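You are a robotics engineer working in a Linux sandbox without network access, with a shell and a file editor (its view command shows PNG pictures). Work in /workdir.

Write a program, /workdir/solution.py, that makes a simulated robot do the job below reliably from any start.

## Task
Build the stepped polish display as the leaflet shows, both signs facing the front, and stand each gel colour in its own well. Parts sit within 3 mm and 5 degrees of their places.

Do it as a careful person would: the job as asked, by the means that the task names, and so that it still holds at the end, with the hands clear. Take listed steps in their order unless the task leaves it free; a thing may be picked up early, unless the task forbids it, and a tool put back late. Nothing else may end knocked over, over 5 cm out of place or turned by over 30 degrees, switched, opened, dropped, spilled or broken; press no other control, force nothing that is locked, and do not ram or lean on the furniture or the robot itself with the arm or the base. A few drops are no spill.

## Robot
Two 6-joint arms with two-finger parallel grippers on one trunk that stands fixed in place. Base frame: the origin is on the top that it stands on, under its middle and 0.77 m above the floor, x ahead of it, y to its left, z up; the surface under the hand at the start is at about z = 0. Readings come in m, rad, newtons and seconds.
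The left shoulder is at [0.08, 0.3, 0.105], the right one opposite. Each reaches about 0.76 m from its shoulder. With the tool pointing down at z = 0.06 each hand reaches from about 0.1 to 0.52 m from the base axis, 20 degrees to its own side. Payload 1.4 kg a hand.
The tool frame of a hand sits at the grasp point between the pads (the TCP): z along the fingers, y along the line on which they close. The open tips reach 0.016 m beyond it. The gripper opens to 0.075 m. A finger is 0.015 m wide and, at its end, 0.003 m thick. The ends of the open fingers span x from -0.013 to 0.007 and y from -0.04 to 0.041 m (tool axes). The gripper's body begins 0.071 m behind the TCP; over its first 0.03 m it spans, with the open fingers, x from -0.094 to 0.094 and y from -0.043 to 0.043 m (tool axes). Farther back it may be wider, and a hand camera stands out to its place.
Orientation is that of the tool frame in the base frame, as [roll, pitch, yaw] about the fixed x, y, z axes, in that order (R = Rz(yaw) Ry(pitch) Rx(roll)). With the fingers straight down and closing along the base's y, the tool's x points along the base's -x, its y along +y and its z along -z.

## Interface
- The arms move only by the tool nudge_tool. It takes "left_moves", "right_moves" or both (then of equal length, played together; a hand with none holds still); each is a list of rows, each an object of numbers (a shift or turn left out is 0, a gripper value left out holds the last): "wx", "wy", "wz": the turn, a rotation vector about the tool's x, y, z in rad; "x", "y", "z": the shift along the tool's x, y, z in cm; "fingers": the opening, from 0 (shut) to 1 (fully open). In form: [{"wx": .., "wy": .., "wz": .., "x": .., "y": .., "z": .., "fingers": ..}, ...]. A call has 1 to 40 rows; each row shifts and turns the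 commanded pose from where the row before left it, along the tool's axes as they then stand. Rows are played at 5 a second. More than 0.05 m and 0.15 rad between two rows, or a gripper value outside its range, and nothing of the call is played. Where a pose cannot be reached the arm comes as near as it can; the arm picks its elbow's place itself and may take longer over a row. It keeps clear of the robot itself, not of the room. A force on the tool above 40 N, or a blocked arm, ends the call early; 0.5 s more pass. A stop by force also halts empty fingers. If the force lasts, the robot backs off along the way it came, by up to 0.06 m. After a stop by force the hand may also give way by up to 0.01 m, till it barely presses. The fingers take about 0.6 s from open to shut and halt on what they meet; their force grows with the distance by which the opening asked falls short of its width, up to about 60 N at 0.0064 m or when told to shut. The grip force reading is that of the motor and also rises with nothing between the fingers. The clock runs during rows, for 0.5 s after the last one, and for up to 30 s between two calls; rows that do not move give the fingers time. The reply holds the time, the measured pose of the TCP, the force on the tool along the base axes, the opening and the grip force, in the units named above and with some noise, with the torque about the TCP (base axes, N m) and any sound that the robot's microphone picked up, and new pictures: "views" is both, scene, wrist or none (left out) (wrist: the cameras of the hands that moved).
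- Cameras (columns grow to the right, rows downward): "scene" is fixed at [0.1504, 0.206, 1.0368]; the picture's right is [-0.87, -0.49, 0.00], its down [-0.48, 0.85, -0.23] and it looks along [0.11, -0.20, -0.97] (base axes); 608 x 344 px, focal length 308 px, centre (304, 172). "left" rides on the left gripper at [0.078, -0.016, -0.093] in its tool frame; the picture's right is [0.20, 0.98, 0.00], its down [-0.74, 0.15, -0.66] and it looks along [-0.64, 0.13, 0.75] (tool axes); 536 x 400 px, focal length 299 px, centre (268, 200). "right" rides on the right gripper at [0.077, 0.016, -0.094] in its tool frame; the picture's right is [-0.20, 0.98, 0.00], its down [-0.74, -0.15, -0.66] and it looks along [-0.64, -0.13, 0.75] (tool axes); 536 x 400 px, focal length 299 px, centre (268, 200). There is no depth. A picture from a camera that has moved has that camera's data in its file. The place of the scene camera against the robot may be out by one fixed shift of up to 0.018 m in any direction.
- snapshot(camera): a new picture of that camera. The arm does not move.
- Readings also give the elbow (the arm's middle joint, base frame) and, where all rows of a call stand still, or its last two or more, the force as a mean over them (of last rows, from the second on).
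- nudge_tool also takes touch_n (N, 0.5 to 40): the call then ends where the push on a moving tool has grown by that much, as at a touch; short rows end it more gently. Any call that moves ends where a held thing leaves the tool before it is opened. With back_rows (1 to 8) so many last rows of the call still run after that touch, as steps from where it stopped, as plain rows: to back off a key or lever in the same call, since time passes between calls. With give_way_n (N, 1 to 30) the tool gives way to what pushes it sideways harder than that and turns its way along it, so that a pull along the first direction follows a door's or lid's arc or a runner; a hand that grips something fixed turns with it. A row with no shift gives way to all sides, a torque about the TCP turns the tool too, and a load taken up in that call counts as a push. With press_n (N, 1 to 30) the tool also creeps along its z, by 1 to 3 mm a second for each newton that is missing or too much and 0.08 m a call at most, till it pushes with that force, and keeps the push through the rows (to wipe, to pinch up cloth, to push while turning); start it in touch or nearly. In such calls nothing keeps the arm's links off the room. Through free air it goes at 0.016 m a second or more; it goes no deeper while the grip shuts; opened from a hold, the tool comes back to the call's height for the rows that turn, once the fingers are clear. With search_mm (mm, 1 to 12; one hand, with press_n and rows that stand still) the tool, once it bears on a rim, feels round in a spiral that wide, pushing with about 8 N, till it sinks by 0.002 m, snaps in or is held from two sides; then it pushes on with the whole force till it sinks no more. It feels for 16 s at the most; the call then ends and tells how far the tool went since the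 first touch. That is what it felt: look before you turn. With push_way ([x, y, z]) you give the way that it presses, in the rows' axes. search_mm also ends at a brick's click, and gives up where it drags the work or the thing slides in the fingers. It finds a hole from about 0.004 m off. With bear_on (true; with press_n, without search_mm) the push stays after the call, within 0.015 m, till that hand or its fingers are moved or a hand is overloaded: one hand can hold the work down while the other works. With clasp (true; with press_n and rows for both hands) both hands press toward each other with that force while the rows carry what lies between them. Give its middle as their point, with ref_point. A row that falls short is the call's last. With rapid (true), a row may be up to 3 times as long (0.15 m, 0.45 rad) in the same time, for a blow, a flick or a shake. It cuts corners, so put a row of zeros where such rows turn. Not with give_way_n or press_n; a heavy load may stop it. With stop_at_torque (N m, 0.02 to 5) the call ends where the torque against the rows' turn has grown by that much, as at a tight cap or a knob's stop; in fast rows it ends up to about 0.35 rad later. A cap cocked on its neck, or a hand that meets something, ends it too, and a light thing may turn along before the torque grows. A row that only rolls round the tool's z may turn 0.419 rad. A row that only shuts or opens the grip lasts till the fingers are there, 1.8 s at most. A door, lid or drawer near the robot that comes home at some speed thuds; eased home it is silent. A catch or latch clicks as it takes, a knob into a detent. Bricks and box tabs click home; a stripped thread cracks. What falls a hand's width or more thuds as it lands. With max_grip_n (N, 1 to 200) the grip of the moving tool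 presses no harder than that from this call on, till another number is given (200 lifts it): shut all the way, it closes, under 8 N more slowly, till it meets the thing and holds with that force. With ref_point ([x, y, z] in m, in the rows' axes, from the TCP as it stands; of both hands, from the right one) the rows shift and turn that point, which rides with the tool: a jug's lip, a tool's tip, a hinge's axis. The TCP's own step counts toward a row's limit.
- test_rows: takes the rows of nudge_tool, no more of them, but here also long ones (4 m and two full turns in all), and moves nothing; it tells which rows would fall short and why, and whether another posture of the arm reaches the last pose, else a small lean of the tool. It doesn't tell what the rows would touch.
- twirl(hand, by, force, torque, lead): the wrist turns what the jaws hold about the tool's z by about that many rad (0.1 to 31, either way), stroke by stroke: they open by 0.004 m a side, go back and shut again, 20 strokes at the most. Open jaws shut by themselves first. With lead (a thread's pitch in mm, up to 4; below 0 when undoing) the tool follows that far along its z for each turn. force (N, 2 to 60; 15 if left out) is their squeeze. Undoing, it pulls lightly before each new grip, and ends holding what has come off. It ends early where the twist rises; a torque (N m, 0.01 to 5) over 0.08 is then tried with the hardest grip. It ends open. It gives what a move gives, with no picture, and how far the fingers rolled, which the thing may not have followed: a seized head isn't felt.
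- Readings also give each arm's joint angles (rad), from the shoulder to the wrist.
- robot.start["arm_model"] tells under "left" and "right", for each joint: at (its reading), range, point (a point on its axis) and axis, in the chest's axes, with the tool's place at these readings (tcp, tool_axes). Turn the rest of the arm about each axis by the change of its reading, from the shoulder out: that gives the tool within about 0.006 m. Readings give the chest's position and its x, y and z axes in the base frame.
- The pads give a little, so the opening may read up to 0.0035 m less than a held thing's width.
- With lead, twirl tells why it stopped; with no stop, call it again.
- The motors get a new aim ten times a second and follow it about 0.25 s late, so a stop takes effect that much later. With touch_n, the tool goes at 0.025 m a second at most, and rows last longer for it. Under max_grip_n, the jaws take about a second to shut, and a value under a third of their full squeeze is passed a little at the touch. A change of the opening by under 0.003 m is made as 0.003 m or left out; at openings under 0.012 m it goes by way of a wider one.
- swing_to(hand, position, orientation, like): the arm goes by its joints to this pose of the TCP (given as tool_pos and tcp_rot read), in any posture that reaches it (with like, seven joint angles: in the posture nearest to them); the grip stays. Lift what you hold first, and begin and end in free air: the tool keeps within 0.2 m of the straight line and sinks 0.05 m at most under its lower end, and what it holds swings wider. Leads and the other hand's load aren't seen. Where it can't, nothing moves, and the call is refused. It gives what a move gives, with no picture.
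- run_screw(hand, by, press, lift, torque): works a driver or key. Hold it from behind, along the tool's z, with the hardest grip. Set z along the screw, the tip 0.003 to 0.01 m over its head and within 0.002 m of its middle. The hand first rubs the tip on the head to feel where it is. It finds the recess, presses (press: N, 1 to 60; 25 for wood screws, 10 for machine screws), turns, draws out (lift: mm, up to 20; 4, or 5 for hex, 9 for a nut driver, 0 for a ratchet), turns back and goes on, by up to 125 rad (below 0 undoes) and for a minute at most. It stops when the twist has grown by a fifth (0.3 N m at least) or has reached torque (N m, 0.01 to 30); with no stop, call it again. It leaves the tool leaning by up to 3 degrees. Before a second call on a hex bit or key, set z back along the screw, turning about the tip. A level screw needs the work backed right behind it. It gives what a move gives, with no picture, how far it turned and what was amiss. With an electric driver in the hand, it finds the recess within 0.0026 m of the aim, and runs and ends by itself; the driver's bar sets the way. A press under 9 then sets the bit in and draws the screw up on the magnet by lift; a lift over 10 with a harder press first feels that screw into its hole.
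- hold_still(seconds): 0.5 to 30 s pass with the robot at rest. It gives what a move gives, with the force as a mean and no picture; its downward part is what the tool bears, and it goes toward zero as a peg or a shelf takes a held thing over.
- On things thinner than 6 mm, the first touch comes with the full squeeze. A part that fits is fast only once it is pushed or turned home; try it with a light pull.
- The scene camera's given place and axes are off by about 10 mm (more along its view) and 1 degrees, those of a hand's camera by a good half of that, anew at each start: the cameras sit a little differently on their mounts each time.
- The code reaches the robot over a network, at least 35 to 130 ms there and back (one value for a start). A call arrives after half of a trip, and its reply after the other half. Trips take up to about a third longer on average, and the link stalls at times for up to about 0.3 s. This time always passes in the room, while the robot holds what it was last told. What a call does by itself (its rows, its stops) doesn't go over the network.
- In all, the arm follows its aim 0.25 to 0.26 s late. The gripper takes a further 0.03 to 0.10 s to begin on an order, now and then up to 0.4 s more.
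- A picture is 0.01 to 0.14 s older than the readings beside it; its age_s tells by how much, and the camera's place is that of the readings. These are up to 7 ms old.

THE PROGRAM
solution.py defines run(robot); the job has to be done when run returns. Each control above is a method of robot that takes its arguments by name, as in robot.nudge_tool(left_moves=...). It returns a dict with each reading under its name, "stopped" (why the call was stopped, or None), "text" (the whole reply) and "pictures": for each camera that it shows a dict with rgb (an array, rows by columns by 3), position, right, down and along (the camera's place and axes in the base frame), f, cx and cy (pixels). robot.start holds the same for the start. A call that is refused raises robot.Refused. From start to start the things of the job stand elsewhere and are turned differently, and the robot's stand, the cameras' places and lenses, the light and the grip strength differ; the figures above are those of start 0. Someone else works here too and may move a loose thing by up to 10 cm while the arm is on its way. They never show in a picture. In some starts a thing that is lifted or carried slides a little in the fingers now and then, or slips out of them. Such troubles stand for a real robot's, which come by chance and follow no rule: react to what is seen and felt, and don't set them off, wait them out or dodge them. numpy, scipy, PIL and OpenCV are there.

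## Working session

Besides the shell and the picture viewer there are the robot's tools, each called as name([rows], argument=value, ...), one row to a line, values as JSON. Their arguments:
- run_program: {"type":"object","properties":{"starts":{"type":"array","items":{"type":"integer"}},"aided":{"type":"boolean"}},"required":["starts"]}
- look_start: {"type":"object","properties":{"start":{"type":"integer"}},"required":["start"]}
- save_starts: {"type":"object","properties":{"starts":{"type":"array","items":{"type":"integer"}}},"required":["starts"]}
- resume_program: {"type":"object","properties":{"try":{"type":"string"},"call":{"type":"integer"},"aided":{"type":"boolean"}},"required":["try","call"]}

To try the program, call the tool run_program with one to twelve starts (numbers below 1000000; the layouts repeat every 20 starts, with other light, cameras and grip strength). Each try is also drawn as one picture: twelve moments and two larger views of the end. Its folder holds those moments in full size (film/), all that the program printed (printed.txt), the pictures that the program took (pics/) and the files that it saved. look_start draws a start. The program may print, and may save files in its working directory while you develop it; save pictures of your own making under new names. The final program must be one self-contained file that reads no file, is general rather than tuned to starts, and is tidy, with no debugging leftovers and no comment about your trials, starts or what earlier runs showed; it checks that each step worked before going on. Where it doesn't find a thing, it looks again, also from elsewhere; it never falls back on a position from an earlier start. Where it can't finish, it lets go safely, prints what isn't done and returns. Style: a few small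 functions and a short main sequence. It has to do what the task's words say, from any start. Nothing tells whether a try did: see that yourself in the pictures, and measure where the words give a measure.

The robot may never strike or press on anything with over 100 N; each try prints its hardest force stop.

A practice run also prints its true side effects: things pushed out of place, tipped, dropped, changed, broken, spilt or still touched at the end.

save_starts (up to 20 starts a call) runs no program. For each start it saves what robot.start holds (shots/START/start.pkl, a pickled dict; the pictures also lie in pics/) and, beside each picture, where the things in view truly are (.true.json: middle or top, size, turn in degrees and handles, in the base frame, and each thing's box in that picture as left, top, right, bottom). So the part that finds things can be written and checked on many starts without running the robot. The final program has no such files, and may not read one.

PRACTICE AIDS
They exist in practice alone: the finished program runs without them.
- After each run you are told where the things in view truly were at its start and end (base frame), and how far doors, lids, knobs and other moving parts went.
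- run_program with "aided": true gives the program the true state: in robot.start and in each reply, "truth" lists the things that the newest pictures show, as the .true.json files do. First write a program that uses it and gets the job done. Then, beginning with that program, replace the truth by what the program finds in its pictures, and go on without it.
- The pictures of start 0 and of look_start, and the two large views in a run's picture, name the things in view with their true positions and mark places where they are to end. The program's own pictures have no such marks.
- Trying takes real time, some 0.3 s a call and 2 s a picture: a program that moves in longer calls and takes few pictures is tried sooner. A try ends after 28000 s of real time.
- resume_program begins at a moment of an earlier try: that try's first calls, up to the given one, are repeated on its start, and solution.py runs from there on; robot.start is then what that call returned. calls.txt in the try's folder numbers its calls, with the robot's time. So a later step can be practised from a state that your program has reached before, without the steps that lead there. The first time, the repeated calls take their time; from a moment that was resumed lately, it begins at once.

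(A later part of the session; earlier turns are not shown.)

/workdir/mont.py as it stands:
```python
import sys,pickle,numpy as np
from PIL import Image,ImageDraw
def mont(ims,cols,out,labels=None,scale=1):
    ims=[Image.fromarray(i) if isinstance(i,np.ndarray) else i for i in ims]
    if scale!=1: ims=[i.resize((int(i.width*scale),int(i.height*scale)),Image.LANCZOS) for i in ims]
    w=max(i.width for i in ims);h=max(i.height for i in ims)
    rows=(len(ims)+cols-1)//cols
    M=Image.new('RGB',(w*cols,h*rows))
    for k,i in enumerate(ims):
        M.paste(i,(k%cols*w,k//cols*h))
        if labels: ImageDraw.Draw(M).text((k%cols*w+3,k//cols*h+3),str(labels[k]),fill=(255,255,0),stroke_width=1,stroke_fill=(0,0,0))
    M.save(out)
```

View /workdir/v/a.png

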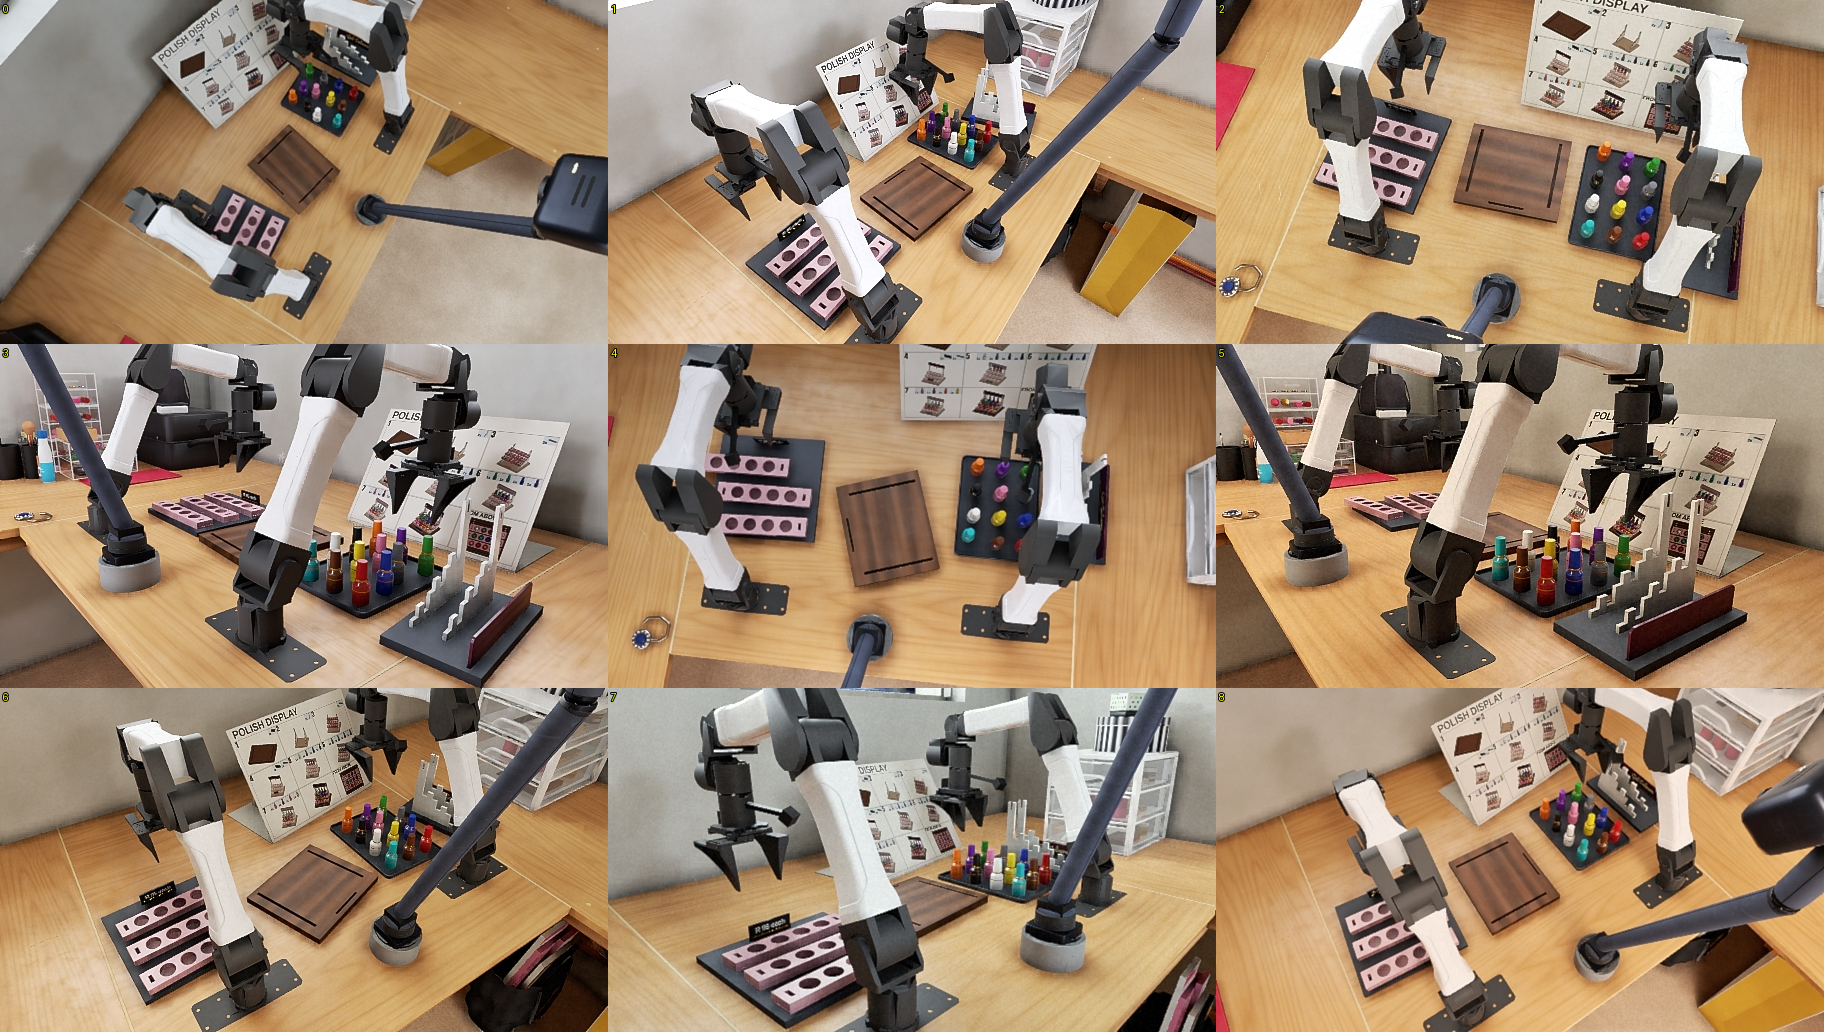

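View /workdir/v/c.png

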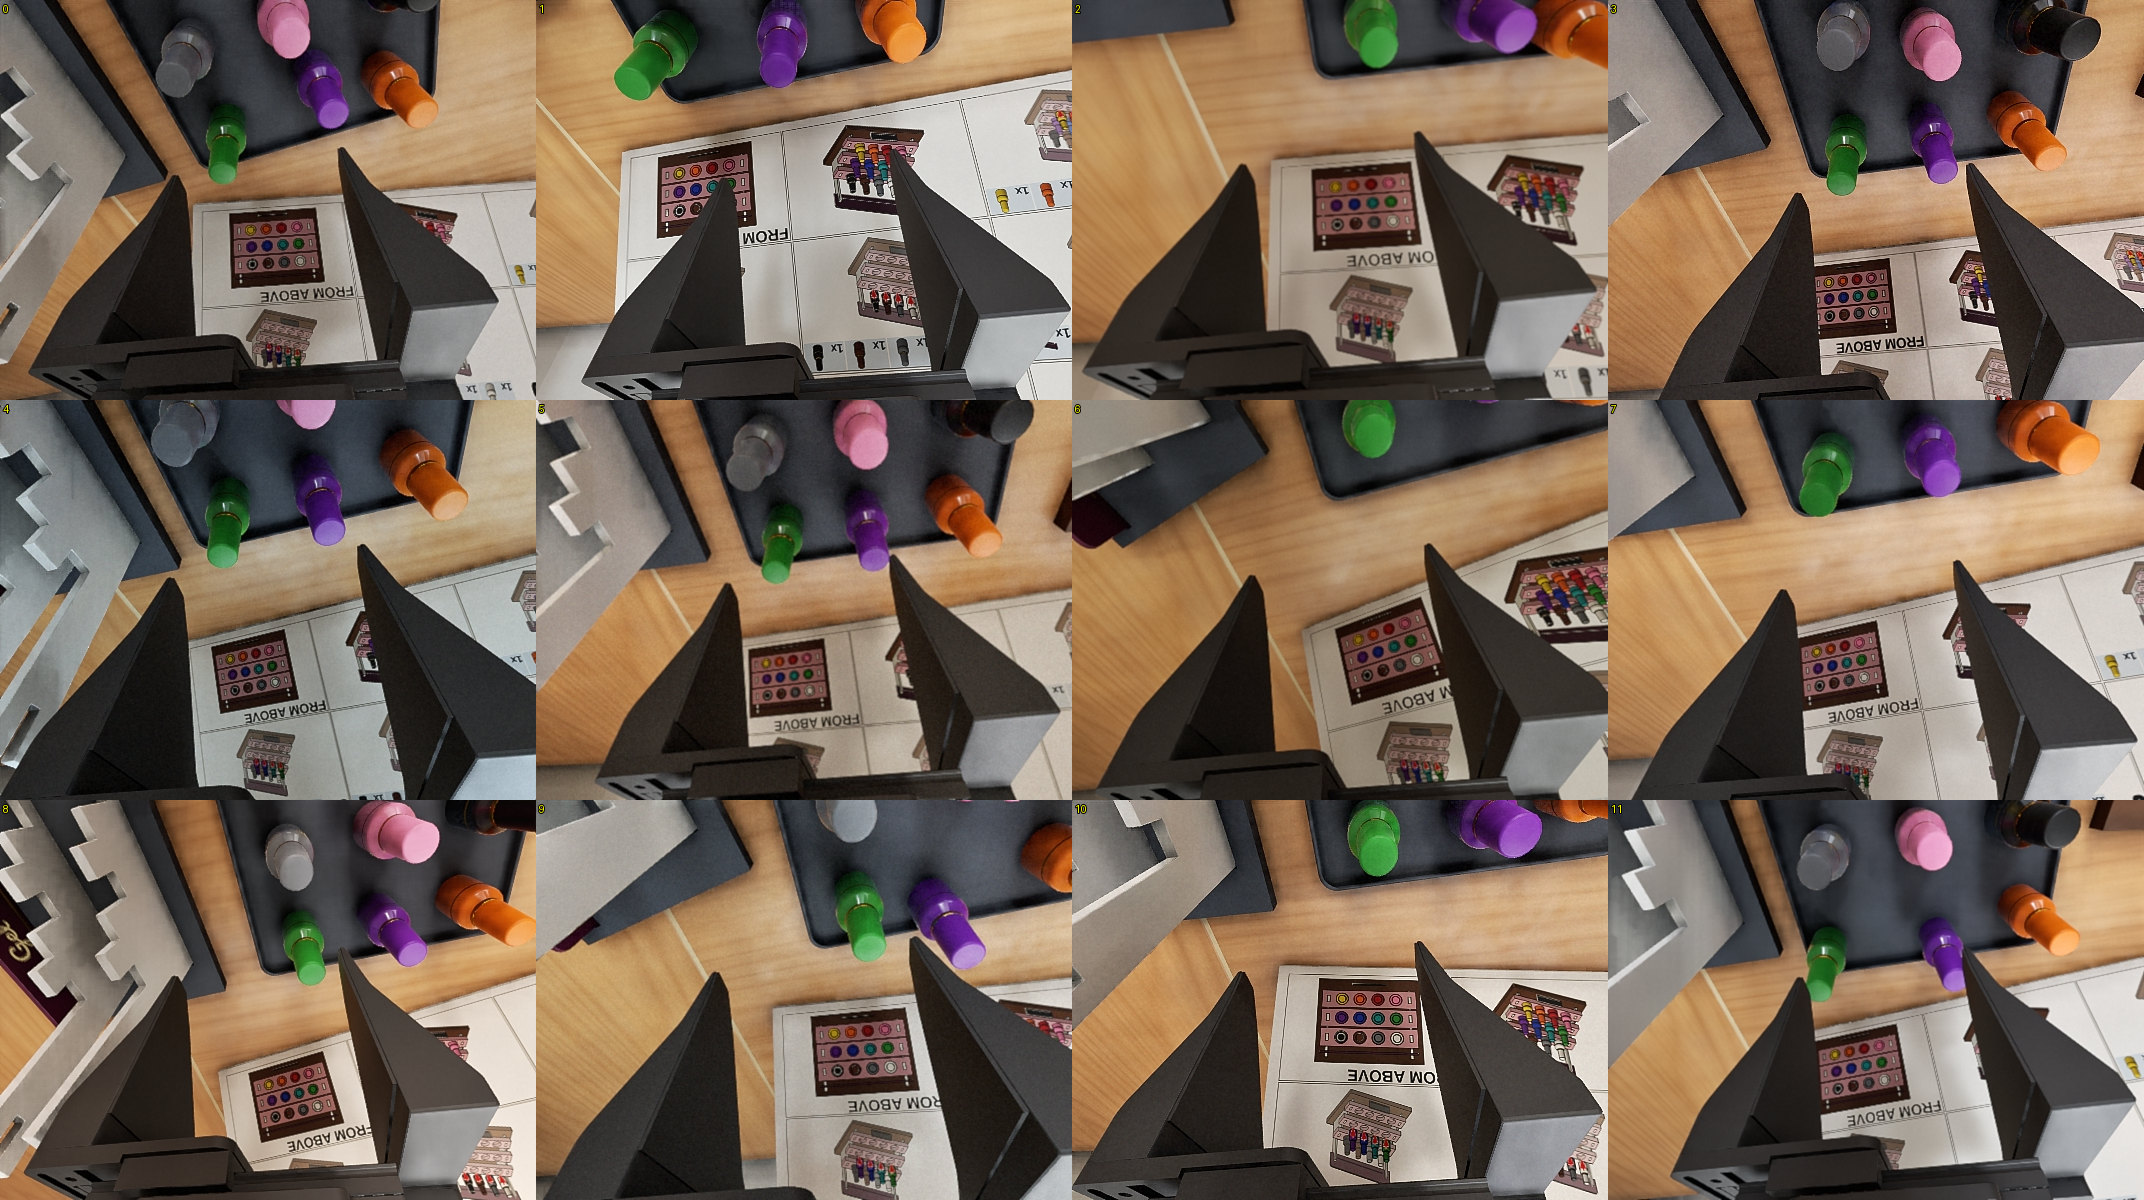

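```bash
cd /workdir; cat > kin.py <<'E'
import numpy as np
from scipy.spatial.transform import Rotation as Rot
def rv(v): return Rot.from_rotvec(v).as_matrix()
def logr(R): return Rot.from_matrix(R).as_rotvec()
def pose(R,p):
    T=np.eye(4);T[:3,:3]=R;T[:3,3]=p;return T
inv=np.linalg.inv
DOWN=np.diag([-1.,1,-1])
def tool_R(yaw,pitch=0,roll=0):
    """yaw about z, pitch: fingers lean forward (away from the robot)"""
    return rv([0,0,yaw])@rv([0,-pitch,0])@DOWN@rv([0,0,roll])
class Kin:
    def __init__(s,m,chest=(0,0,.105)):
        k=[0,1,3,4,5,6]
        s.q0=np.array(m['at'])[k];s.lim=np.array(m['range'])[k]
        s.pt=np.array(m['point'])[k]+chest;s.ax=np.array(m['axis'])[k]
        s.ax/=np.linalg.norm(s.ax,axis=1)[:,None]
        A=np.array(m['tool_axes']).T;u,_,vt=np.linalg.svd(A)
        s.T0=pose(u@vt,np.array(m['tcp'])+chest)
    def fk(s,q,jac=False):
        T=np.eye(4);P=[];A=[]
        for i in range(6):
            P.append(T[:3,:3]@s.pt[i]+T[:3,3]);A.append(T[:3,:3]@s.ax[i])
            R=rv(s.ax[i]*(q[i]-s.q0[i]));T=T@pose(R,s.pt[i]-R@s.pt[i])
        T=T@s.T0
        if not jac:return T
        P=np.array(P);A=np.array(A)
        return T,np.vstack([np.cross(A,T[:3,3]-P).T,A.T]),P
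    def ik(s,T,q=None):
        q=s.q0.copy() if q is None else np.array(q)
        for _ in range(60):
            F,J,_p=s.fk(q,True)
            e=np.r_[T[:3,3]-F[:3,3],logr(T[:3,:3]@F[:3,:3].T)]
            if np.abs(e).max()<1e-5:break
            d=np.linalg.solve(J.T@J+1e-5*np.eye(6),J.T@e)
            q=q+d*min(1,.4/np.abs(d).max())
        m=np.minimum(q-s.lim[:,0],s.lim[:,1]-q)
        return q,(m.min() if np.abs(e).max()<1e-3 else -9)
E
python3 -c "
from kin import *
import pickle
np.set_printoptions(precision=3,suppress=True,linewidth=200)
d=pickle.load(open('shots/0/start.pkl','rb'))
K=Kin(d['arm_model']['right'])
print(K.fk(K.q0))
for pitch in (0,10,20,30,45,60,90):
  print('pitch',pitch)
  out=[]
  for r in (0.1,0.15,0.2,0.25,0.3,0.35,0.4,0.45,0.5,0.55,0.6):
    zs=[z for z in np.arange(0,.5,.01) if K.ik(pose(tool_R(0,np.radians(pitch)),[0.06+r,-.3,z]))[1]>0.02]
    out.append('%.2f:%s'%(r,'%.2f-%.2f'%(min(zs),max(zs)) if zs else '-'))
  print(' '.join(out))
for i in range(20):
  d=pickle.load(open(f'shots/{i}/start.pkl','rb'))
  o=[]
  for h in ('left','right'):
    T=pose(Rot.from_euler('xyz',d[h+'_tcp_rot']).as_matrix(),d[h+'_tool_pos']);p=d['pictures'][h]
    C=inv(T)@pose(np.array([p['right'],p['down'],p['along']]).T,p['position'])
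    o.append(str(C[:3,3])+str(C[:3,2])+str(C[:3,0]))
  print(i,*o,d['arm_model']['right']['point'][0])
"
```

```text
[[-0.999 -0.014 -0.037  0.396]
 [-0.014  1.     0.002 -0.297]
 [ 0.037  0.002 -0.999  0.122]
 [ 0.     0.     0.     1.   ]]
pitch 0
0.10:0.00-0.14 0.15:0.00-0.16 0.20:0.00-0.17 0.25:0.00-0.17 0.30:0.00-0.16 0.35:0.00-0.14 0.40:0.00-0.10 0.45:0.00-0.04 0.50:- 0.55:- 0.60:-
pitch 10
0.10:0.00-0.16 0.15:0.00-0.19 0.20:0.00-0.20 0.25:0.00-0.21 0.30:0.00-0.20 0.35:0.00-0.19 0.40:0.00-0.16 0.45:0.00-0.12 0.50:0.00-0.04 0.55:- 0.60:-
pitch 20
0.10:0.00-0.18 0.15:0.00-0.22 0.20:0.00-0.24 0.25:0.00-0.25 0.30:0.00-0.25 0.35:0.00-0.24 0.40:0.00-0.22 0.45:0.00-0.19 0.50:0.00-0.13 0.55:0.00-0.03 0.60:-
pitch 30
0.10:0.00-0.21 0.15:0.00-0.26 0.20:0.00-0.28 0.25:0.00-0.29 0.30:0.00-0.30 0.35:0.00-0.29 0.40:0.00-0.28 0.45:0.00-0.25 0.50:0.00-0.20 0.55:0.00-0.13 0.60:0.00-0.01
pitch 45
0.10:0.07-0.28 0.15:0.00-0.32 0.20:0.00-0.35 0.25:0.00-0.37 0.30:0.00-0.37 0.35:0.00-0.37 0.40:0.00-0.35 0.45:0.00-0.33 0.50:0.00-0.29 0.55:0.00-0.24 0.60:0.00-0.17
pitch 60
0.10:0.16-0.36 0.15:0.11-0.40 0.20:0.04-0.43 0.25:0.03-0.44 0.30:0.00-0.44 0.35:0.00-0.44 0.40:0.00-0.42 0.45:0.00-0.40 0.50:0.00-0.37 0.55:0.00-0.33 0.60:0.00-0.28
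pitch 90
0.10:0.31-0.49 0.15:0.28-0.49 0.20:0.23-0.49 0.25:0.16-0.49 0.30:0.15-0.49 0.35:0.09-0.49 0.40:0.08-0.49 0.45:0.06-0.49 0.50:0.03-0.49 0.55:0.00-0.48 0.60:0.00-0.45
0 [ 0.077 -0.017 -0.094][-0.643  0.134  0.754][ 0.203  0.979 -0.002] [ 0.079  0.016 -0.092][-0.643 -0.131  0.755][-0.201  0.979 -0.001] [0.06, -0.3, -0.0409]
1 [ 0.077 -0.015 -0.094][-0.641  0.134  0.755][ 0.202  0.979 -0.002] [ 0.077  0.015 -0.092][-0.643 -0.132  0.754][-0.204  0.979 -0.002] [0.06, -0.3, -0.0409]
2 [ 0.077 -0.015 -0.093][-0.643  0.133  0.755][0.203 0.979 0.001] [ 0.077  0.015 -0.092][-0.643 -0.134  0.755][-0.203  0.979  0.   ] [0.06, -0.3, -0.0409]
3 [ 0.077 -0.017 -0.094][-0.643  0.132  0.754][0.202 0.979 0.001] [ 0.078  0.017 -0.093][-0.642 -0.133  0.755][-0.203  0.979 -0.001] [0.06, -0.3, -0.0409]
4 [ 0.077 -0.015 -0.094][-0.643  0.132  0.754][0.202 0.98  0.001] [ 0.077  0.015 -0.092][-0.643 -0.134  0.754][-0.205  0.979 -0.001] [0.06, -0.3, -0.0409]
5 [ 0.078 -0.016 -0.093][-0.644  0.136  0.753][ 0.204  0.979 -0.001] [ 0.077  0.016 -0.093][-0.645 -0.132  0.753][-0.201  0.98  -0.001] [0.06, -0.3, -0.0409]
6 [ 0.078 -0.016 -0.094][-0.643  0.135  0.754][ 0.205  0.979 -0.   ] [ 0.076  0.016 -0.092][-0.643 -0.133  0.754][-0.201  0.98   0.001] [0.06, -0.3, -0.0409]
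7 [ 0.077 -0.017 -0.094][-0.643  0.134  0.754][ 0.203  0.979 -0.001] [ 0.078  0.016 -0.092][-0.641 -0.133  0.756][-0.203  0.979 -0.   ] [0.06, -0.3, -0.0409]
8 [ 0.076 -0.016 -0.094][-0.644  0.133  0.754][0.203 0.979 0.   ] [ 0.079  0.016 -0.092][-0.642 -0.133  0.755][-0.202  0.979  0.001] [0.06, -0.3, -0.0409]
9 [ 0.078 -0.015 -0.094][-0.643  0.131  0.755][0.201 0.979 0.002] [ 0.077  0.015 -0.092][-0.642 -0.136  0.755][-0.204  0.979  0.002] [0.06, -0.3, -0.0409]
10 [ 0.078 -0.017 -0.094][-0.643  0.132  0.754][0.202 0.98  0.   ] [ 0.078  0.017 -0.092][-0.643 -0.134  0.754][-0.204  0.979  0.   ] [0.06, -0.3, -0.0409]
11 [ 0.078 -0.017 -0.094][-0.644  0.134  0.754][0.203 0.979 0.   ] [ 0.078  0.018 -0.093][-0.644 -0.132  0.753][-0.202  0.979 -0.001] [0.06, -0.3, -0.0409]
12 [ 0.078 -0.015 -0.094][-0.643  0.134  0.754][ 0.202  0.979 -0.002] [ 0.077  0.015 -0.092][-0.643 -0.134  0.754][-0.205  0.979 -0.001] [0.06, -0.3, -0.0409]
13 [ 0.078 -0.016 -0.094][-0.642  0.136  0.754][ 0.204  0.979 -0.003] [ 0.076  0.016 -0.092][-0.641 -0.131  0.756][-0.202  0.979 -0.001] [0.06, -0.3, -0.0409]
14 [ 0.077 -0.015 -0.094][-0.644  0.135  0.753][ 0.204  0.979 -0.   ] [ 0.077  0.015 -0.093][-0.643 -0.133  0.754][-0.202  0.979 -0.   ] [0.06, -0.3, -0.0409]
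15 [ 0.078 -0.016 -0.094][-0.642  0.133  0.755][ 0.203  0.979 -0.   ] [ 0.076  0.017 -0.092][-0.642 -0.135  0.755][-0.203  0.979  0.002] [0.06, -0.3, -0.0409]
16 [ 0.077 -0.016 -0.094][-0.643  0.132  0.755][0.202 0.979 0.002] [ 0.079  0.015 -0.092][-0.643 -0.134  0.754][-0.204  0.979  0.001] [0.06, -0.3, -0.0409]
17 [ 0.078 -0.017 -0.094][-0.642  0.134  0.755][ 0.203  0.979 -0.001] [ 0.077  0.017 -0.093][-0.642 -0.133  0.755][-0.203  0.979  0.   ] [0.06, -0.3, -0.0409]
18 [ 0.077 -0.017 -0.094][-0.643  0.133  0.754][0.202 0.979 0.   ] [ 0.079  0.017 -0.092][-0.644 -0.133  0.754][-0.202  0.979  0.   ] [0.06, -0.3, -0.0409]
19 [ 0.078 -0.017 -0.094][-0.643  0.134  0.754][ 0.202  0.979 -0.002] [ 0.077  0.017 -0.092][-0.642 -0.133  0.755][-0.203  0.979 -0.   ] [0.06, -0.3, -0.0409]
```

```bash
cd /workdir; cat > exlib.py <<'E'
import pickle
np.set_printoptions(precision=4,suppress=True,linewidth=200)
def rd(r,h): return pose(Rot.from_euler('xyz',r[h+'_tcp_rot']).as_matrix(),r[h+'_tool_pos'])
class Arm:
    def __init__(s,robot,h):
        s.robot=robot;s.h=h;s.r=robot.start;s.cmd=rd(s.r,h);s.K=Kin(robot.start['arm_model'][h]);s.log=[]
    def rows(s,T,step=.03,astep=.12):
        n=int(max(1,np.ceil(np.linalg.norm(T[:3,3]-s.cmd[:3,3])/step),np.ceil(np.linalg.norm(logr(s.cmd[:3,:3].T@T[:3,:3]))/astep)))
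        w=logr(s.cmd[:3,:3].T@T[:3,:3])/n;d=(T[:3,3]-s.cmd[:3,3])/n
        R=s.cmd[:3,:3];out=[]
        for i in range(n):
            t=R.T@d*100
            out.append(dict(x=t[0],y=t[1],z=t[2],wx=w[0],wy=w[1],wz=w[2]));R=R@rv(w)
        return out
    def go(s,T,f=None,pic=False,step=.03,**kw):
        rows=s.rows(T,step)
        if f is not None: rows[0]['fingers']=f
        rows+=[{},{}]
        s.r=s.robot.nudge_tool(**{s.h+'_moves':rows},**kw);s.cmd=T
        E=rd(s.r,s.h)
        print(s.h,'t',s.r['t'],'err mm',(E[:3,3]-T[:3,3])*1e3,'deg',np.degrees(logr(E[:3,:3]@T[:3,:3].T)),'F',s.r[s.h+'_contact_force'],s.r['stopped'])
        if pic:
            p=s.robot.snapshot(camera=s.h);s.log.append(p)
        return s.r
def P(x,y,z,yaw=0,pitch=0,roll=0): return pose(tool_R(*np.radians([yaw,pitch,roll])),[x,y,z])
E
cat > ex1.py <<'E'
def run(robot):
    R=Arm(robot,'right');L=Arm(robot,'left')
    R.go(P(.36,-.28,.2,0,30),pic=True)
    R.go(P(.36,-.2,.22,10,50),pic=True)
    print(R.r['text']);print(R.log[-1].keys(),R.log[-1]['text'])
    R.go(P(.42,-.1,.22,10,20),pic=True)
    R.go(P(.42,-.2,.22,0,20),pic=True)
    R.go(P(.42,-.3,.22,0,20),pic=True)
    R.go(P(.3,-.3,.24,0,20),pic=True)
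    R.go(P(.28,-.1,.2,45,15),pic=True)
    R.go(P(.3,-.0,.12,45,0),pic=True)
    R.go(P(.28,-.1,.2,45,15))
    R.go(P(.25,-.3,.22,0,15))
    R.go(P(.25,-.36,.22,-20,15,-60),pic=True)
    R.go(P(.25,-.36,.22,-20,15,60),pic=True)
    robot.snapshot(camera='scene')
    pickle.dump(R.log,open('log.pkl','wb'))
E
cat kin.py exlib.py ex1.py > solution.py
```

```text
(no output)
```

run_program(starts=[2], aided=true)

```text
start 2: the program ran to its end; ended at 27 s after 23 calls; force stops 0; side effects: none; picture: runs/003_start2/film.png
truly, at the start (base frame, m): display base middle [0.289, 0.034, 0.008], turned -88.0 degrees; header sign middle [0.237, -0.473, 0.029], turned 179.0 degrees; price sign middle [0.379, 0.34, 0.022], turned -94.0 degrees; bottle shelf middle [0.175, 0.358, 0.02], turned -93.0 degrees; bottle shelf middle [0.248, 0.35, 0.02], turned -95.0 degrees; bottle shelf middle [0.32, 0.341, 0.02], turned -94.0 degrees; side panel middle [0.245, -0.423, 0.087], turned -91.0 degrees; side panel middle [0.246, -0.373, 0.087], turned -91.0 degrees; pink gel polish middle [0.304, -0.214, 0.04], turned -90.0 degrees; red gel polish middle [0.188, -0.272, 0.04], turned -90.0 degrees; orange gel polish middle [0.377, -0.16, 0.04], turned 147.0 degrees; yellow gel polish middle [0.246, -0.214, 0.04], turned -90.0 degrees; green gel polish middle [0.362, -0.272, 0.04], turned -90.0 degrees; teal gel polish middle [0.188, -0.156, 0.04], turned -90.0 degrees; blue gel polish middle [0.246, -0.272, 0.04], turned -90.0 degrees; purple gel polish middle [0.362, -0.214, 0.04], turned -90.0 degrees
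truly, at the end (base frame, m): display base middle [0.289, 0.034, 0.008], turned -88.0 degrees; header sign middle [0.237, -0.473, 0.029], turned 179.0 degrees; price sign middle [0.379, 0.34, 0.022], turned -94.0 degrees; bottle shelf middle [0.175, 0.358, 0.02], turned -93.0 degrees; bottle shelf middle [0.248, 0.35, 0.02], turned -95.0 degrees; bottle shelf middle [0.32, 0.341, 0.02], turned -94.0 degrees; side panel middle [0.245, -0.423, 0.087], turned -91.0 degrees; side panel middle [0.246, -0.373, 0.087], turned -91.0 degrees; pink gel polish middle [0.304, -0.214, 0.04], turned -90.0 degrees; red gel polish middle [0.188, -0.272, 0.04], turned -90.0 degrees; orange gel polish middle [0.377, -0.16, 0.04], turned 147.0 degrees; yellow gel polish middle [0.246, -0.214, 0.04], turned -90.0 degrees; green gel polish middle [0.362, -0.272, 0.04], turned -90.0 degrees; teal gel polish middle [0.188, -0.156, 0.04], turned -90.0 degrees; blue gel polish middle [0.246, -0.272, 0.04], turned -90.0 degrees; purple gel polish middle [0.362, -0.214, 0.04], turned -90.0 degrees
right t 1.9 err mm [ 0.2 -0.7  0.4] deg [ 0.4259 -0.195   0.2129] F [0.4, -0.4, 0.1] None
right t 3.8 err mm [-0.4  0.2 -0.1] deg [0.3684 0.1608 0.1815] F [0.5, 0.2, 1.0] None
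t: 3.8
left_tool_pos: [0.3979, 0.2969, 0.1142]
left_tcp_rot: [-3.138, -0.021, -3.142]
left_contact_force: [-0.1, -0.4, 0.8]
left_mean force: [0.03, -0.02, 0.1]
left_moment: [0.01, 0.02, -0.04]
left_width: 0.0751
left_grasp_force: 0.1
left_joint angles: [0.007, 0.449, 0.0, 1.319, 1.393, 1.567, 0.007]
left_elbow: [0.195, 0.299, 0.3429]
right_tool_pos: [0.3596, -0.1998, 0.2199]
right_tcp_rot: [3.131, 0.871, -2.972]
right_contact_force: [0.5, 0.2, 1.0]
right_mean force: [0.33, 0.14, 1.04]
right_moment: [0.0, 0.0, 0.07]
right_width: 0.0751
right_grasp_force: 0.0
right_joint angles: [0.384, -0.4, 0.0, 1.967, 0.712, 1.724, 0.14]
right_elbow: [-0.017, -0.331, 0.3479]
right joints allow a turn about the tool's z of: [1.92, -2.269]
chest position: [-0.0001, 0.0002, 0.105]
chest axes: [[1.0, 0.0, 0.0], [0.0, 1.0, 0.0], [0.0, 0.0, 1.0]]
dict_keys(['stopped', 'text', 'taken', 'truth', 'pictures']) taken
right t 5.8 err mm [-0.1 -1.9  0.1] deg [ 0.0474 -0.3951 -0.0046] F [-0.8, -1.0, -1.0] None
right t 7.6 err mm [-0.5 -0.3 -0.7] deg [-0.3014  0.2329 -0.075 ] F [1.4, -0.4, 0.0] None
right t 9.4 err mm [-0.7 -0.3 -1.2] deg [-0.3016  0.4048 -0.0746] F [0.6, -0.1, 1.3] None
right t 11.4 err mm [ 0.5 -1.4  0.3] deg [-0.3005 -0.2259  0.0957] F [1.3, -0.1, -0.5] None
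right t 13.8 err mm [-1.4 -1.  -0.9] deg [-0.1328 -0.1484 -0.3286] F [-0.2, -0.7, -0.8] None
right t 15.8 err mm [ 1.4 -1.7  1.3] deg [ 0.3808 -0.3485 -0.1033] F [-0.4, -0.8, -0.1] None
right t 17.8 err mm [-0.5  0.   0.3] deg [-0.0543 -0.0704 -0.1844] F [0.3, 0.1, 0.6] None
right t 20.2 err mm [ 0.1 -1.2  0.6] deg [-0.1987  0.1035 -0.2589] F [-0.6, -0.1, -0.4] None
right t 22.3 err mm [-0.7  1.8  0.4] deg [ 0.1818 -0.0876 -0.3571] F [0.3, 0.4, -0.1] None
right t 26.9 err mm [ 0.5 -1.1  0.5] deg [-0.0824  0.0684  0.2502] F [1.4, 0.6, 0.2] None
```

```bash
cd /workdir; ls runs/003_start2 runs/003_start2/pics; cat runs/003_start2/calls.txt | head -8 | cut -c1-300; python3 -c "
from mont import *
L=pickle.load(open('runs/003_start2/log.pkl','rb'))
ims=[l['pictures']['right']['rgb'][::-1,::-1].copy() for l in L]
mont(ims[:9],3,'v/a.png',list(range(9)))
"
```

```text
runs/003_start2:
calls.txt
film
film.png
log.pkl
pics
printed.txt
solution.py

runs/003_start2/pics:
000_left.json
000_left.png
000_right.json
000_right.png
000_scene.json
000_scene.png
002_right.json
002_right.png
004_right.json
004_right.png
007_right.json
007_right.png
009_right.json
009_right.png
011_right.json
011_right.png
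014_right.json
014_right.png
016_right.json
016_right.png
018_right.json
018_right.png
023_right.json
023_right.png
026_right.json
026_right.png
027_scene.json
027_scene.png
1 1.9 s nudge_tool
2 2.0 s snapshot
3 3.8 s nudge_tool
4 3.8 s snapshot
5 5.8 s nudge_tool
6 5.8 s snapshot
7 7.6 s nudge_tool
8 7.6 s snapshot
```

View /workdir/v/a.png

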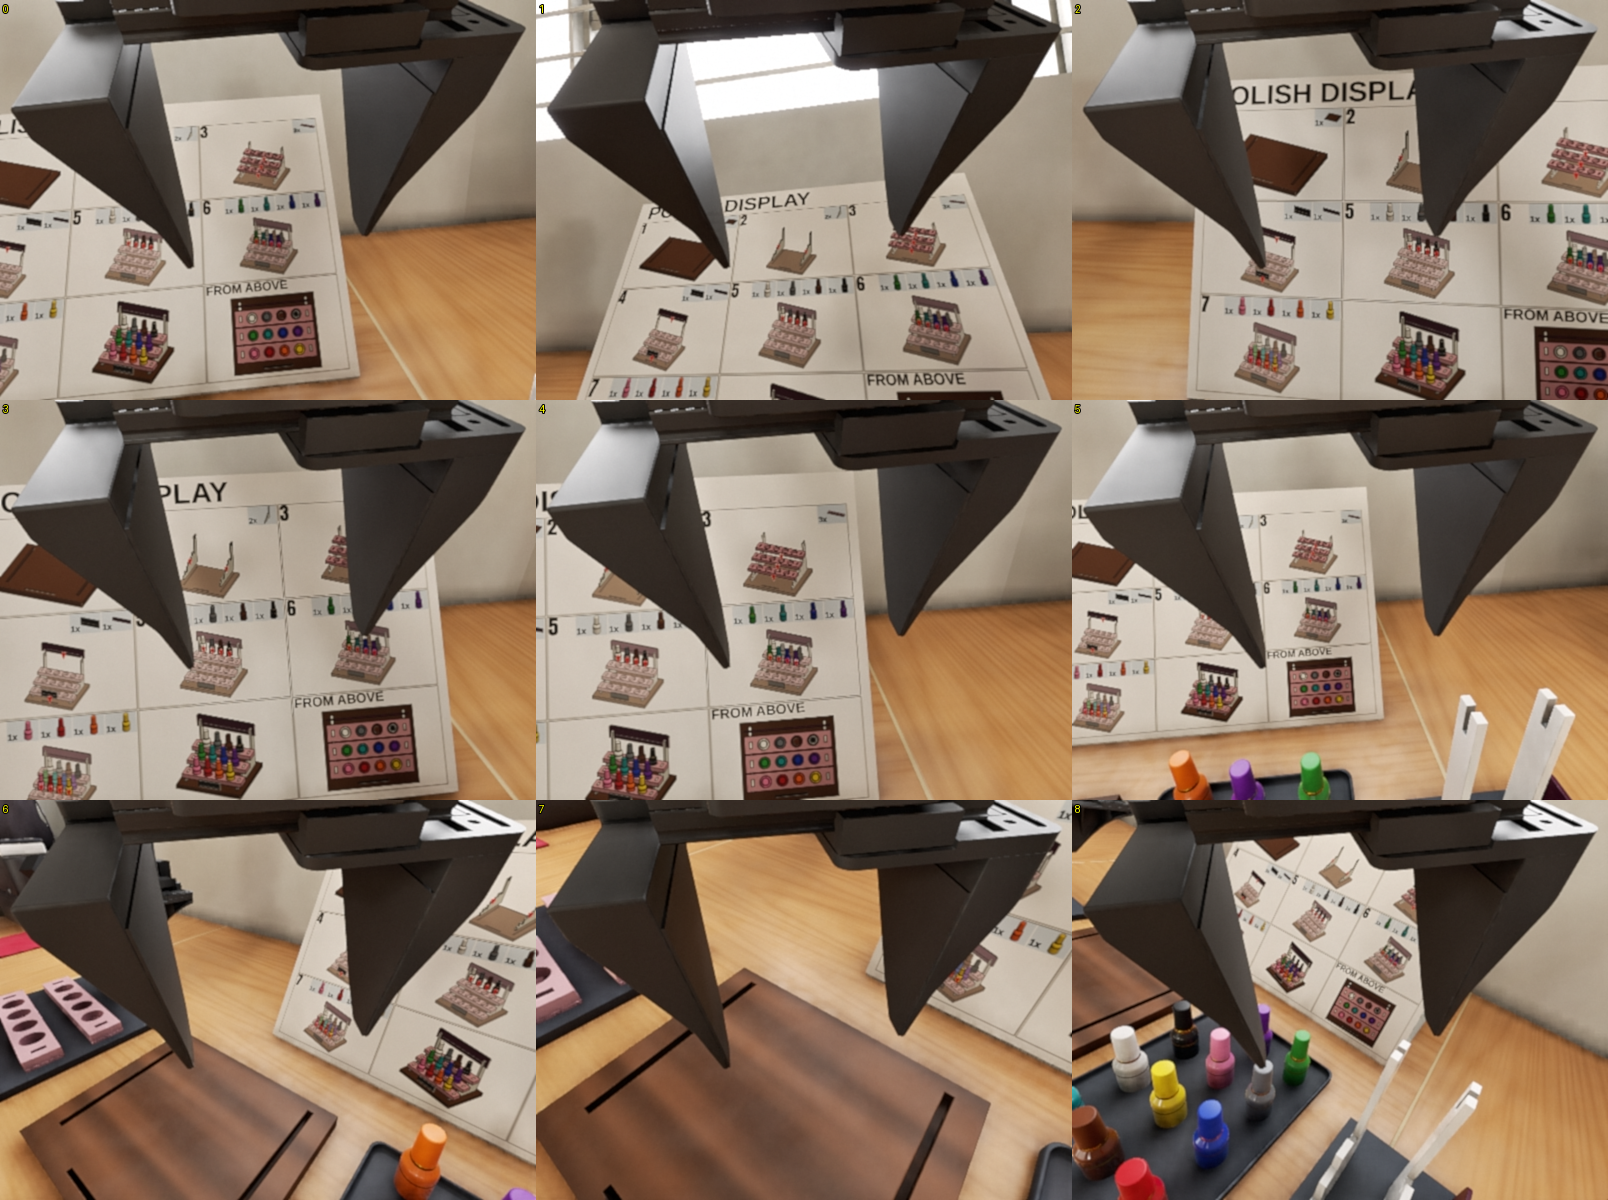

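```bash
cd /workdir; python3 -c "
from mont import *
L=pickle.load(open('runs/003_start2/log.pkl','rb'))
ims=[Image.fromarray(l['pictures']['right']['rgb'][::-1,::-1].copy()) for l in L]
c=[ims[3].crop((165,100,285,210)),ims[4].crop((195,95,325,210)),ims[3].crop((10,205,130,320)),ims[3].crop((160,295,280,400)),ims[3].crop((305,290,430,400)),ims[9].crop((0,100,400,400))]
c=[i.resize((520,int(520*i.height/i.width)),Image.BICUBIC) for i in c]
mont(c,3,'v/a.png')
"
```

```text
(no output)
```

View /workdir/v/a.png

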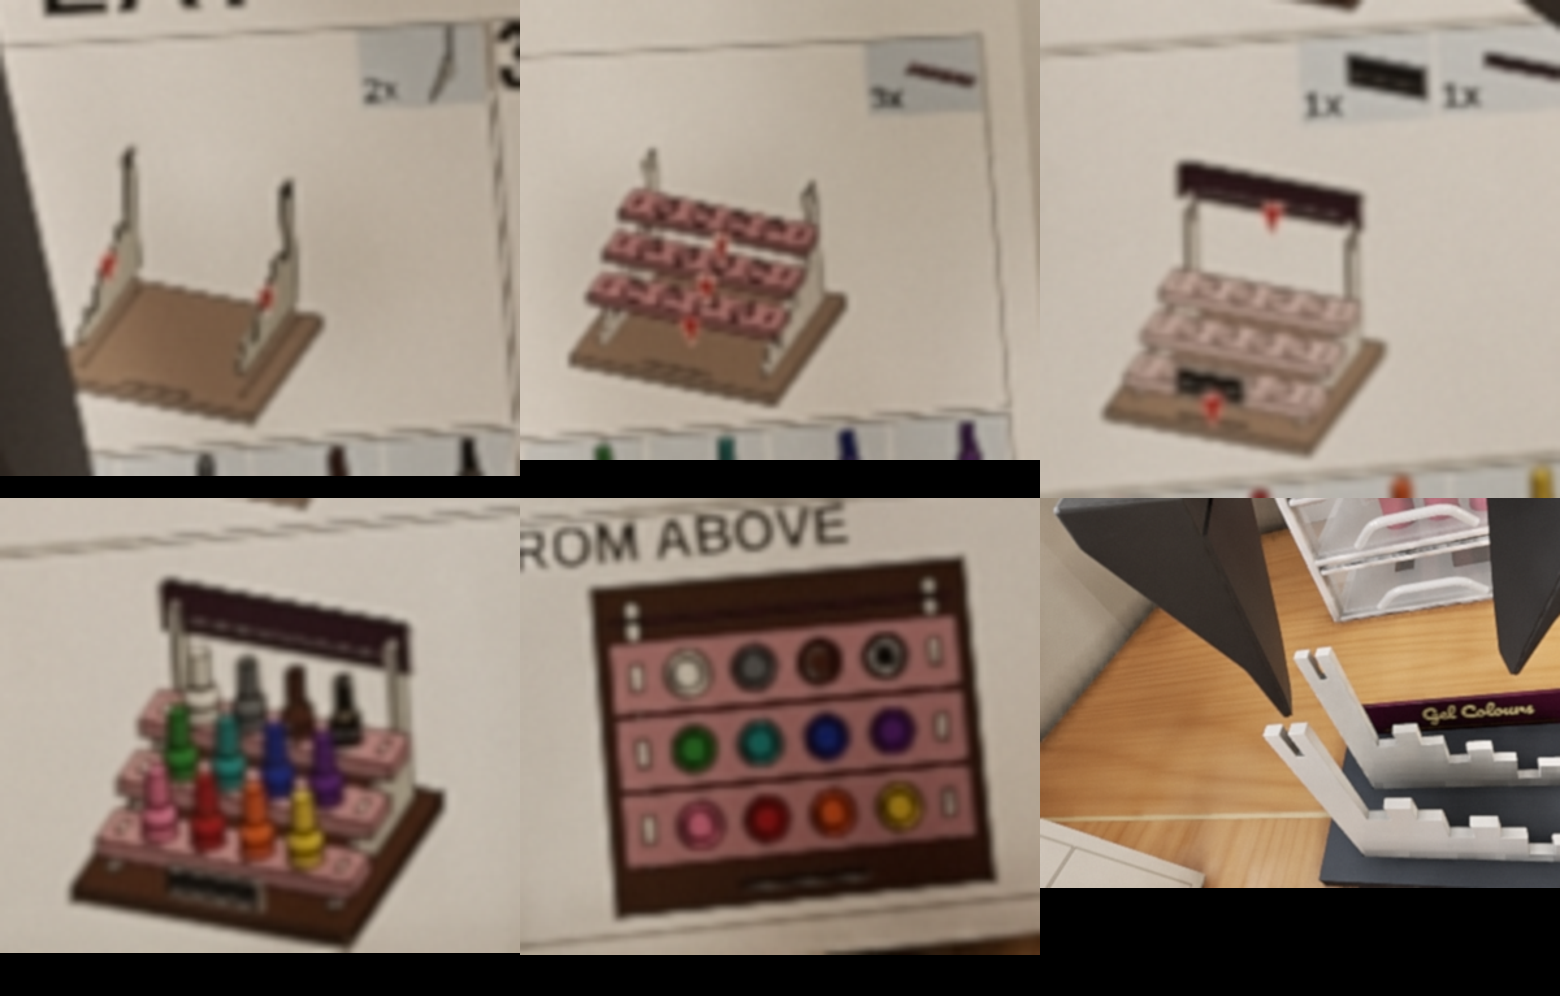

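```bash
cd /workdir; python3 -c "
from mont import *
D=[pickle.load(open(f'shots/{i}/start.pkl','rb')) for i in range(20)]
mont([d['pictures']['right']['rgb'][130:380,100:400][::-1,::-1].copy() for d in D[12:]],4,'v/c.png',list(range(12,20)))
from kin import *
K=Kin(D[0]['arm_model']['right'])
for pitch in (30,15,0,-15,-30,-45,-60):
 for yaw in (0,45,90,110,130):
  if pitch<0 and yaw<90: continue
  out=[]
  for r in (0.15,0.25,0.3,0.35,0.4,0.45,0.5,.55):
    zs=[z for z in np.arange(0,.4,.01) if K.ik(pose(tool_R(np.radians(yaw),np.radians(pitch)),[0.06+r,-.3,z]),K.q0+[0,0,0,0,0,-np.radians(yaw)])[1]>0.02]
    out.append('%.2f:%s'%(r,'%.2f'%(max(zs)) if zs else '  - '))
  print('pitch %3d yaw %3d'%(pitch,yaw),' '.join(out))
"
```

```text
pitch  30 yaw   0 0.15:0.26 0.25:0.29 0.30:0.30 0.35:0.29 0.40:0.28 0.45:0.25 0.50:0.20 0.55:0.13
pitch  30 yaw  45 0.15:0.20 0.25:0.25 0.30:0.26 0.35:0.25 0.40:0.24 0.45:0.21 0.50:0.16 0.55:0.08
pitch  30 yaw  90 0.15:0.11 0.25:0.15 0.30:0.15 0.35:0.14 0.40:0.12 0.45:0.08 0.50:0.01 0.55:  - 
pitch  30 yaw 110 0.15:  -  0.25:  -  0.30:  -  0.35:  -  0.40:  -  0.45:  -  0.50:  -  0.55:  - 
pitch  30 yaw 130 0.15:  -  0.25:  -  0.30:  -  0.35:  -  0.40:  -  0.45:  -  0.50:  -  0.55:  - 
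pitch  15 yaw   0 0.15:0.20 0.25:0.23 0.30:0.23 0.35:0.22 0.40:0.19 0.45:0.16 0.50:0.09 0.55:  - 
pitch  15 yaw  45 0.15:0.18 0.25:0.21 0.30:0.21 0.35:0.20 0.40:0.18 0.45:0.14 0.50:0.08 0.55:  - 
pitch  15 yaw  90 0.15:0.14 0.25:0.16 0.30:0.16 0.35:0.15 0.40:0.13 0.45:0.09 0.50:0.03 0.55:  - 
pitch  15 yaw 110 0.15:0.12 0.25:0.14 0.30:0.14 0.35:0.13 0.40:0.10 0.45:0.07 0.50:0.00 0.55:  - 
pitch  15 yaw 130 0.15:  -  0.25:  -  0.30:  -  0.35:  -  0.40:  -  0.45:  -  0.50:  -  0.55:  - 
pitch   0 yaw   0 0.15:0.16 0.25:0.17 0.30:0.16 0.35:0.14 0.40:0.10 0.45:0.04 0.50:  -  0.55:  - 
pitch   0 yaw  45 0.15:0.16 0.25:0.17 0.30:0.16 0.35:0.14 0.40:0.11 0.45:0.06 0.50:  -  0.55:  - 
pitch   0 yaw  90 0.15:0.15 0.25:0.17 0.30:0.17 0.35:0.16 0.40:0.13 0.45:0.10 0.50:0.03 0.55:  - 
pitch   0 yaw 110 0.15:0.14 0.25:0.17 0.30:0.17 0.35:0.16 0.40:0.14 0.45:0.11 0.50:0.05 0.55:  - 
pitch   0 yaw 130 0.15:0.13 0.25:  -  0.30:  -  0.35:  -  0.40:  -  0.45:  -  0.50:  -  0.55:  - 
pitch -15 yaw  90 0.15:0.14 0.25:0.17 0.30:0.16 0.35:0.15 0.40:0.13 0.45:0.09 0.50:0.02 0.55:  - 
pitch -15 yaw 110 0.15:0.14 0.25:0.19 0.30:0.19 0.35:0.19 0.40:0.17 0.45:0.14 0.50:0.10 0.55:  - 
pitch -15 yaw 130 0.15:0.14 0.25:0.20 0.30:0.21 0.35:  -  0.40:  -  0.45:  -  0.50:  -  0.55:  - 
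pitch -30 yaw  90 0.15:0.13 0.25:0.15 0.30:0.15 0.35:0.14 0.40:0.12 0.45:0.08 0.50:  -  0.55:  - 
pitch -30 yaw 110 0.15:0.14 0.25:0.19 0.30:0.20 0.35:0.21 0.40:0.20 0.45:0.18 0.50:0.13 0.55:0.05
pitch -30 yaw 130 0.15:0.14 0.25:0.23 0.30:0.26 0.35:0.26 0.40:  -  0.45:  -  0.50:  -  0.55:  - 
pitch -45 yaw  90 0.15:0.11 0.25:0.13 0.30:0.13 0.35:0.12 0.40:0.10 0.45:0.05 0.50:  -  0.55:  - 
pitch -45 yaw 110 0.15:0.13 0.25:0.19 0.30:0.21 0.35:0.22 0.40:0.22 0.45:0.20 0.50:0.17 0.55:0.09
pitch -45 yaw 130 0.15:0.13 0.25:0.25 0.30:0.29 0.35:0.32 0.40:0.32 0.45:  -  0.50:  -  0.55:  - 
pitch -60 yaw  90 0.15:0.10 0.25:0.10 0.30:0.09 0.35:0.07 0.40:0.04 0.45:  -  0.50:  -  0.55:  - 
pitch -60 yaw 110 0.15:0.12 0.25:0.17 0.30:0.20 0.35:0.22 0.40:0.23 0.45:0.23 0.50:0.20 0.55:0.14
pitch -60 yaw 130 0.15:0.13 0.25:0.27 0.30:0.34 0.35:0.38 0.40:  -  0.45:  -  0.50:  -  0.55:  - 
```

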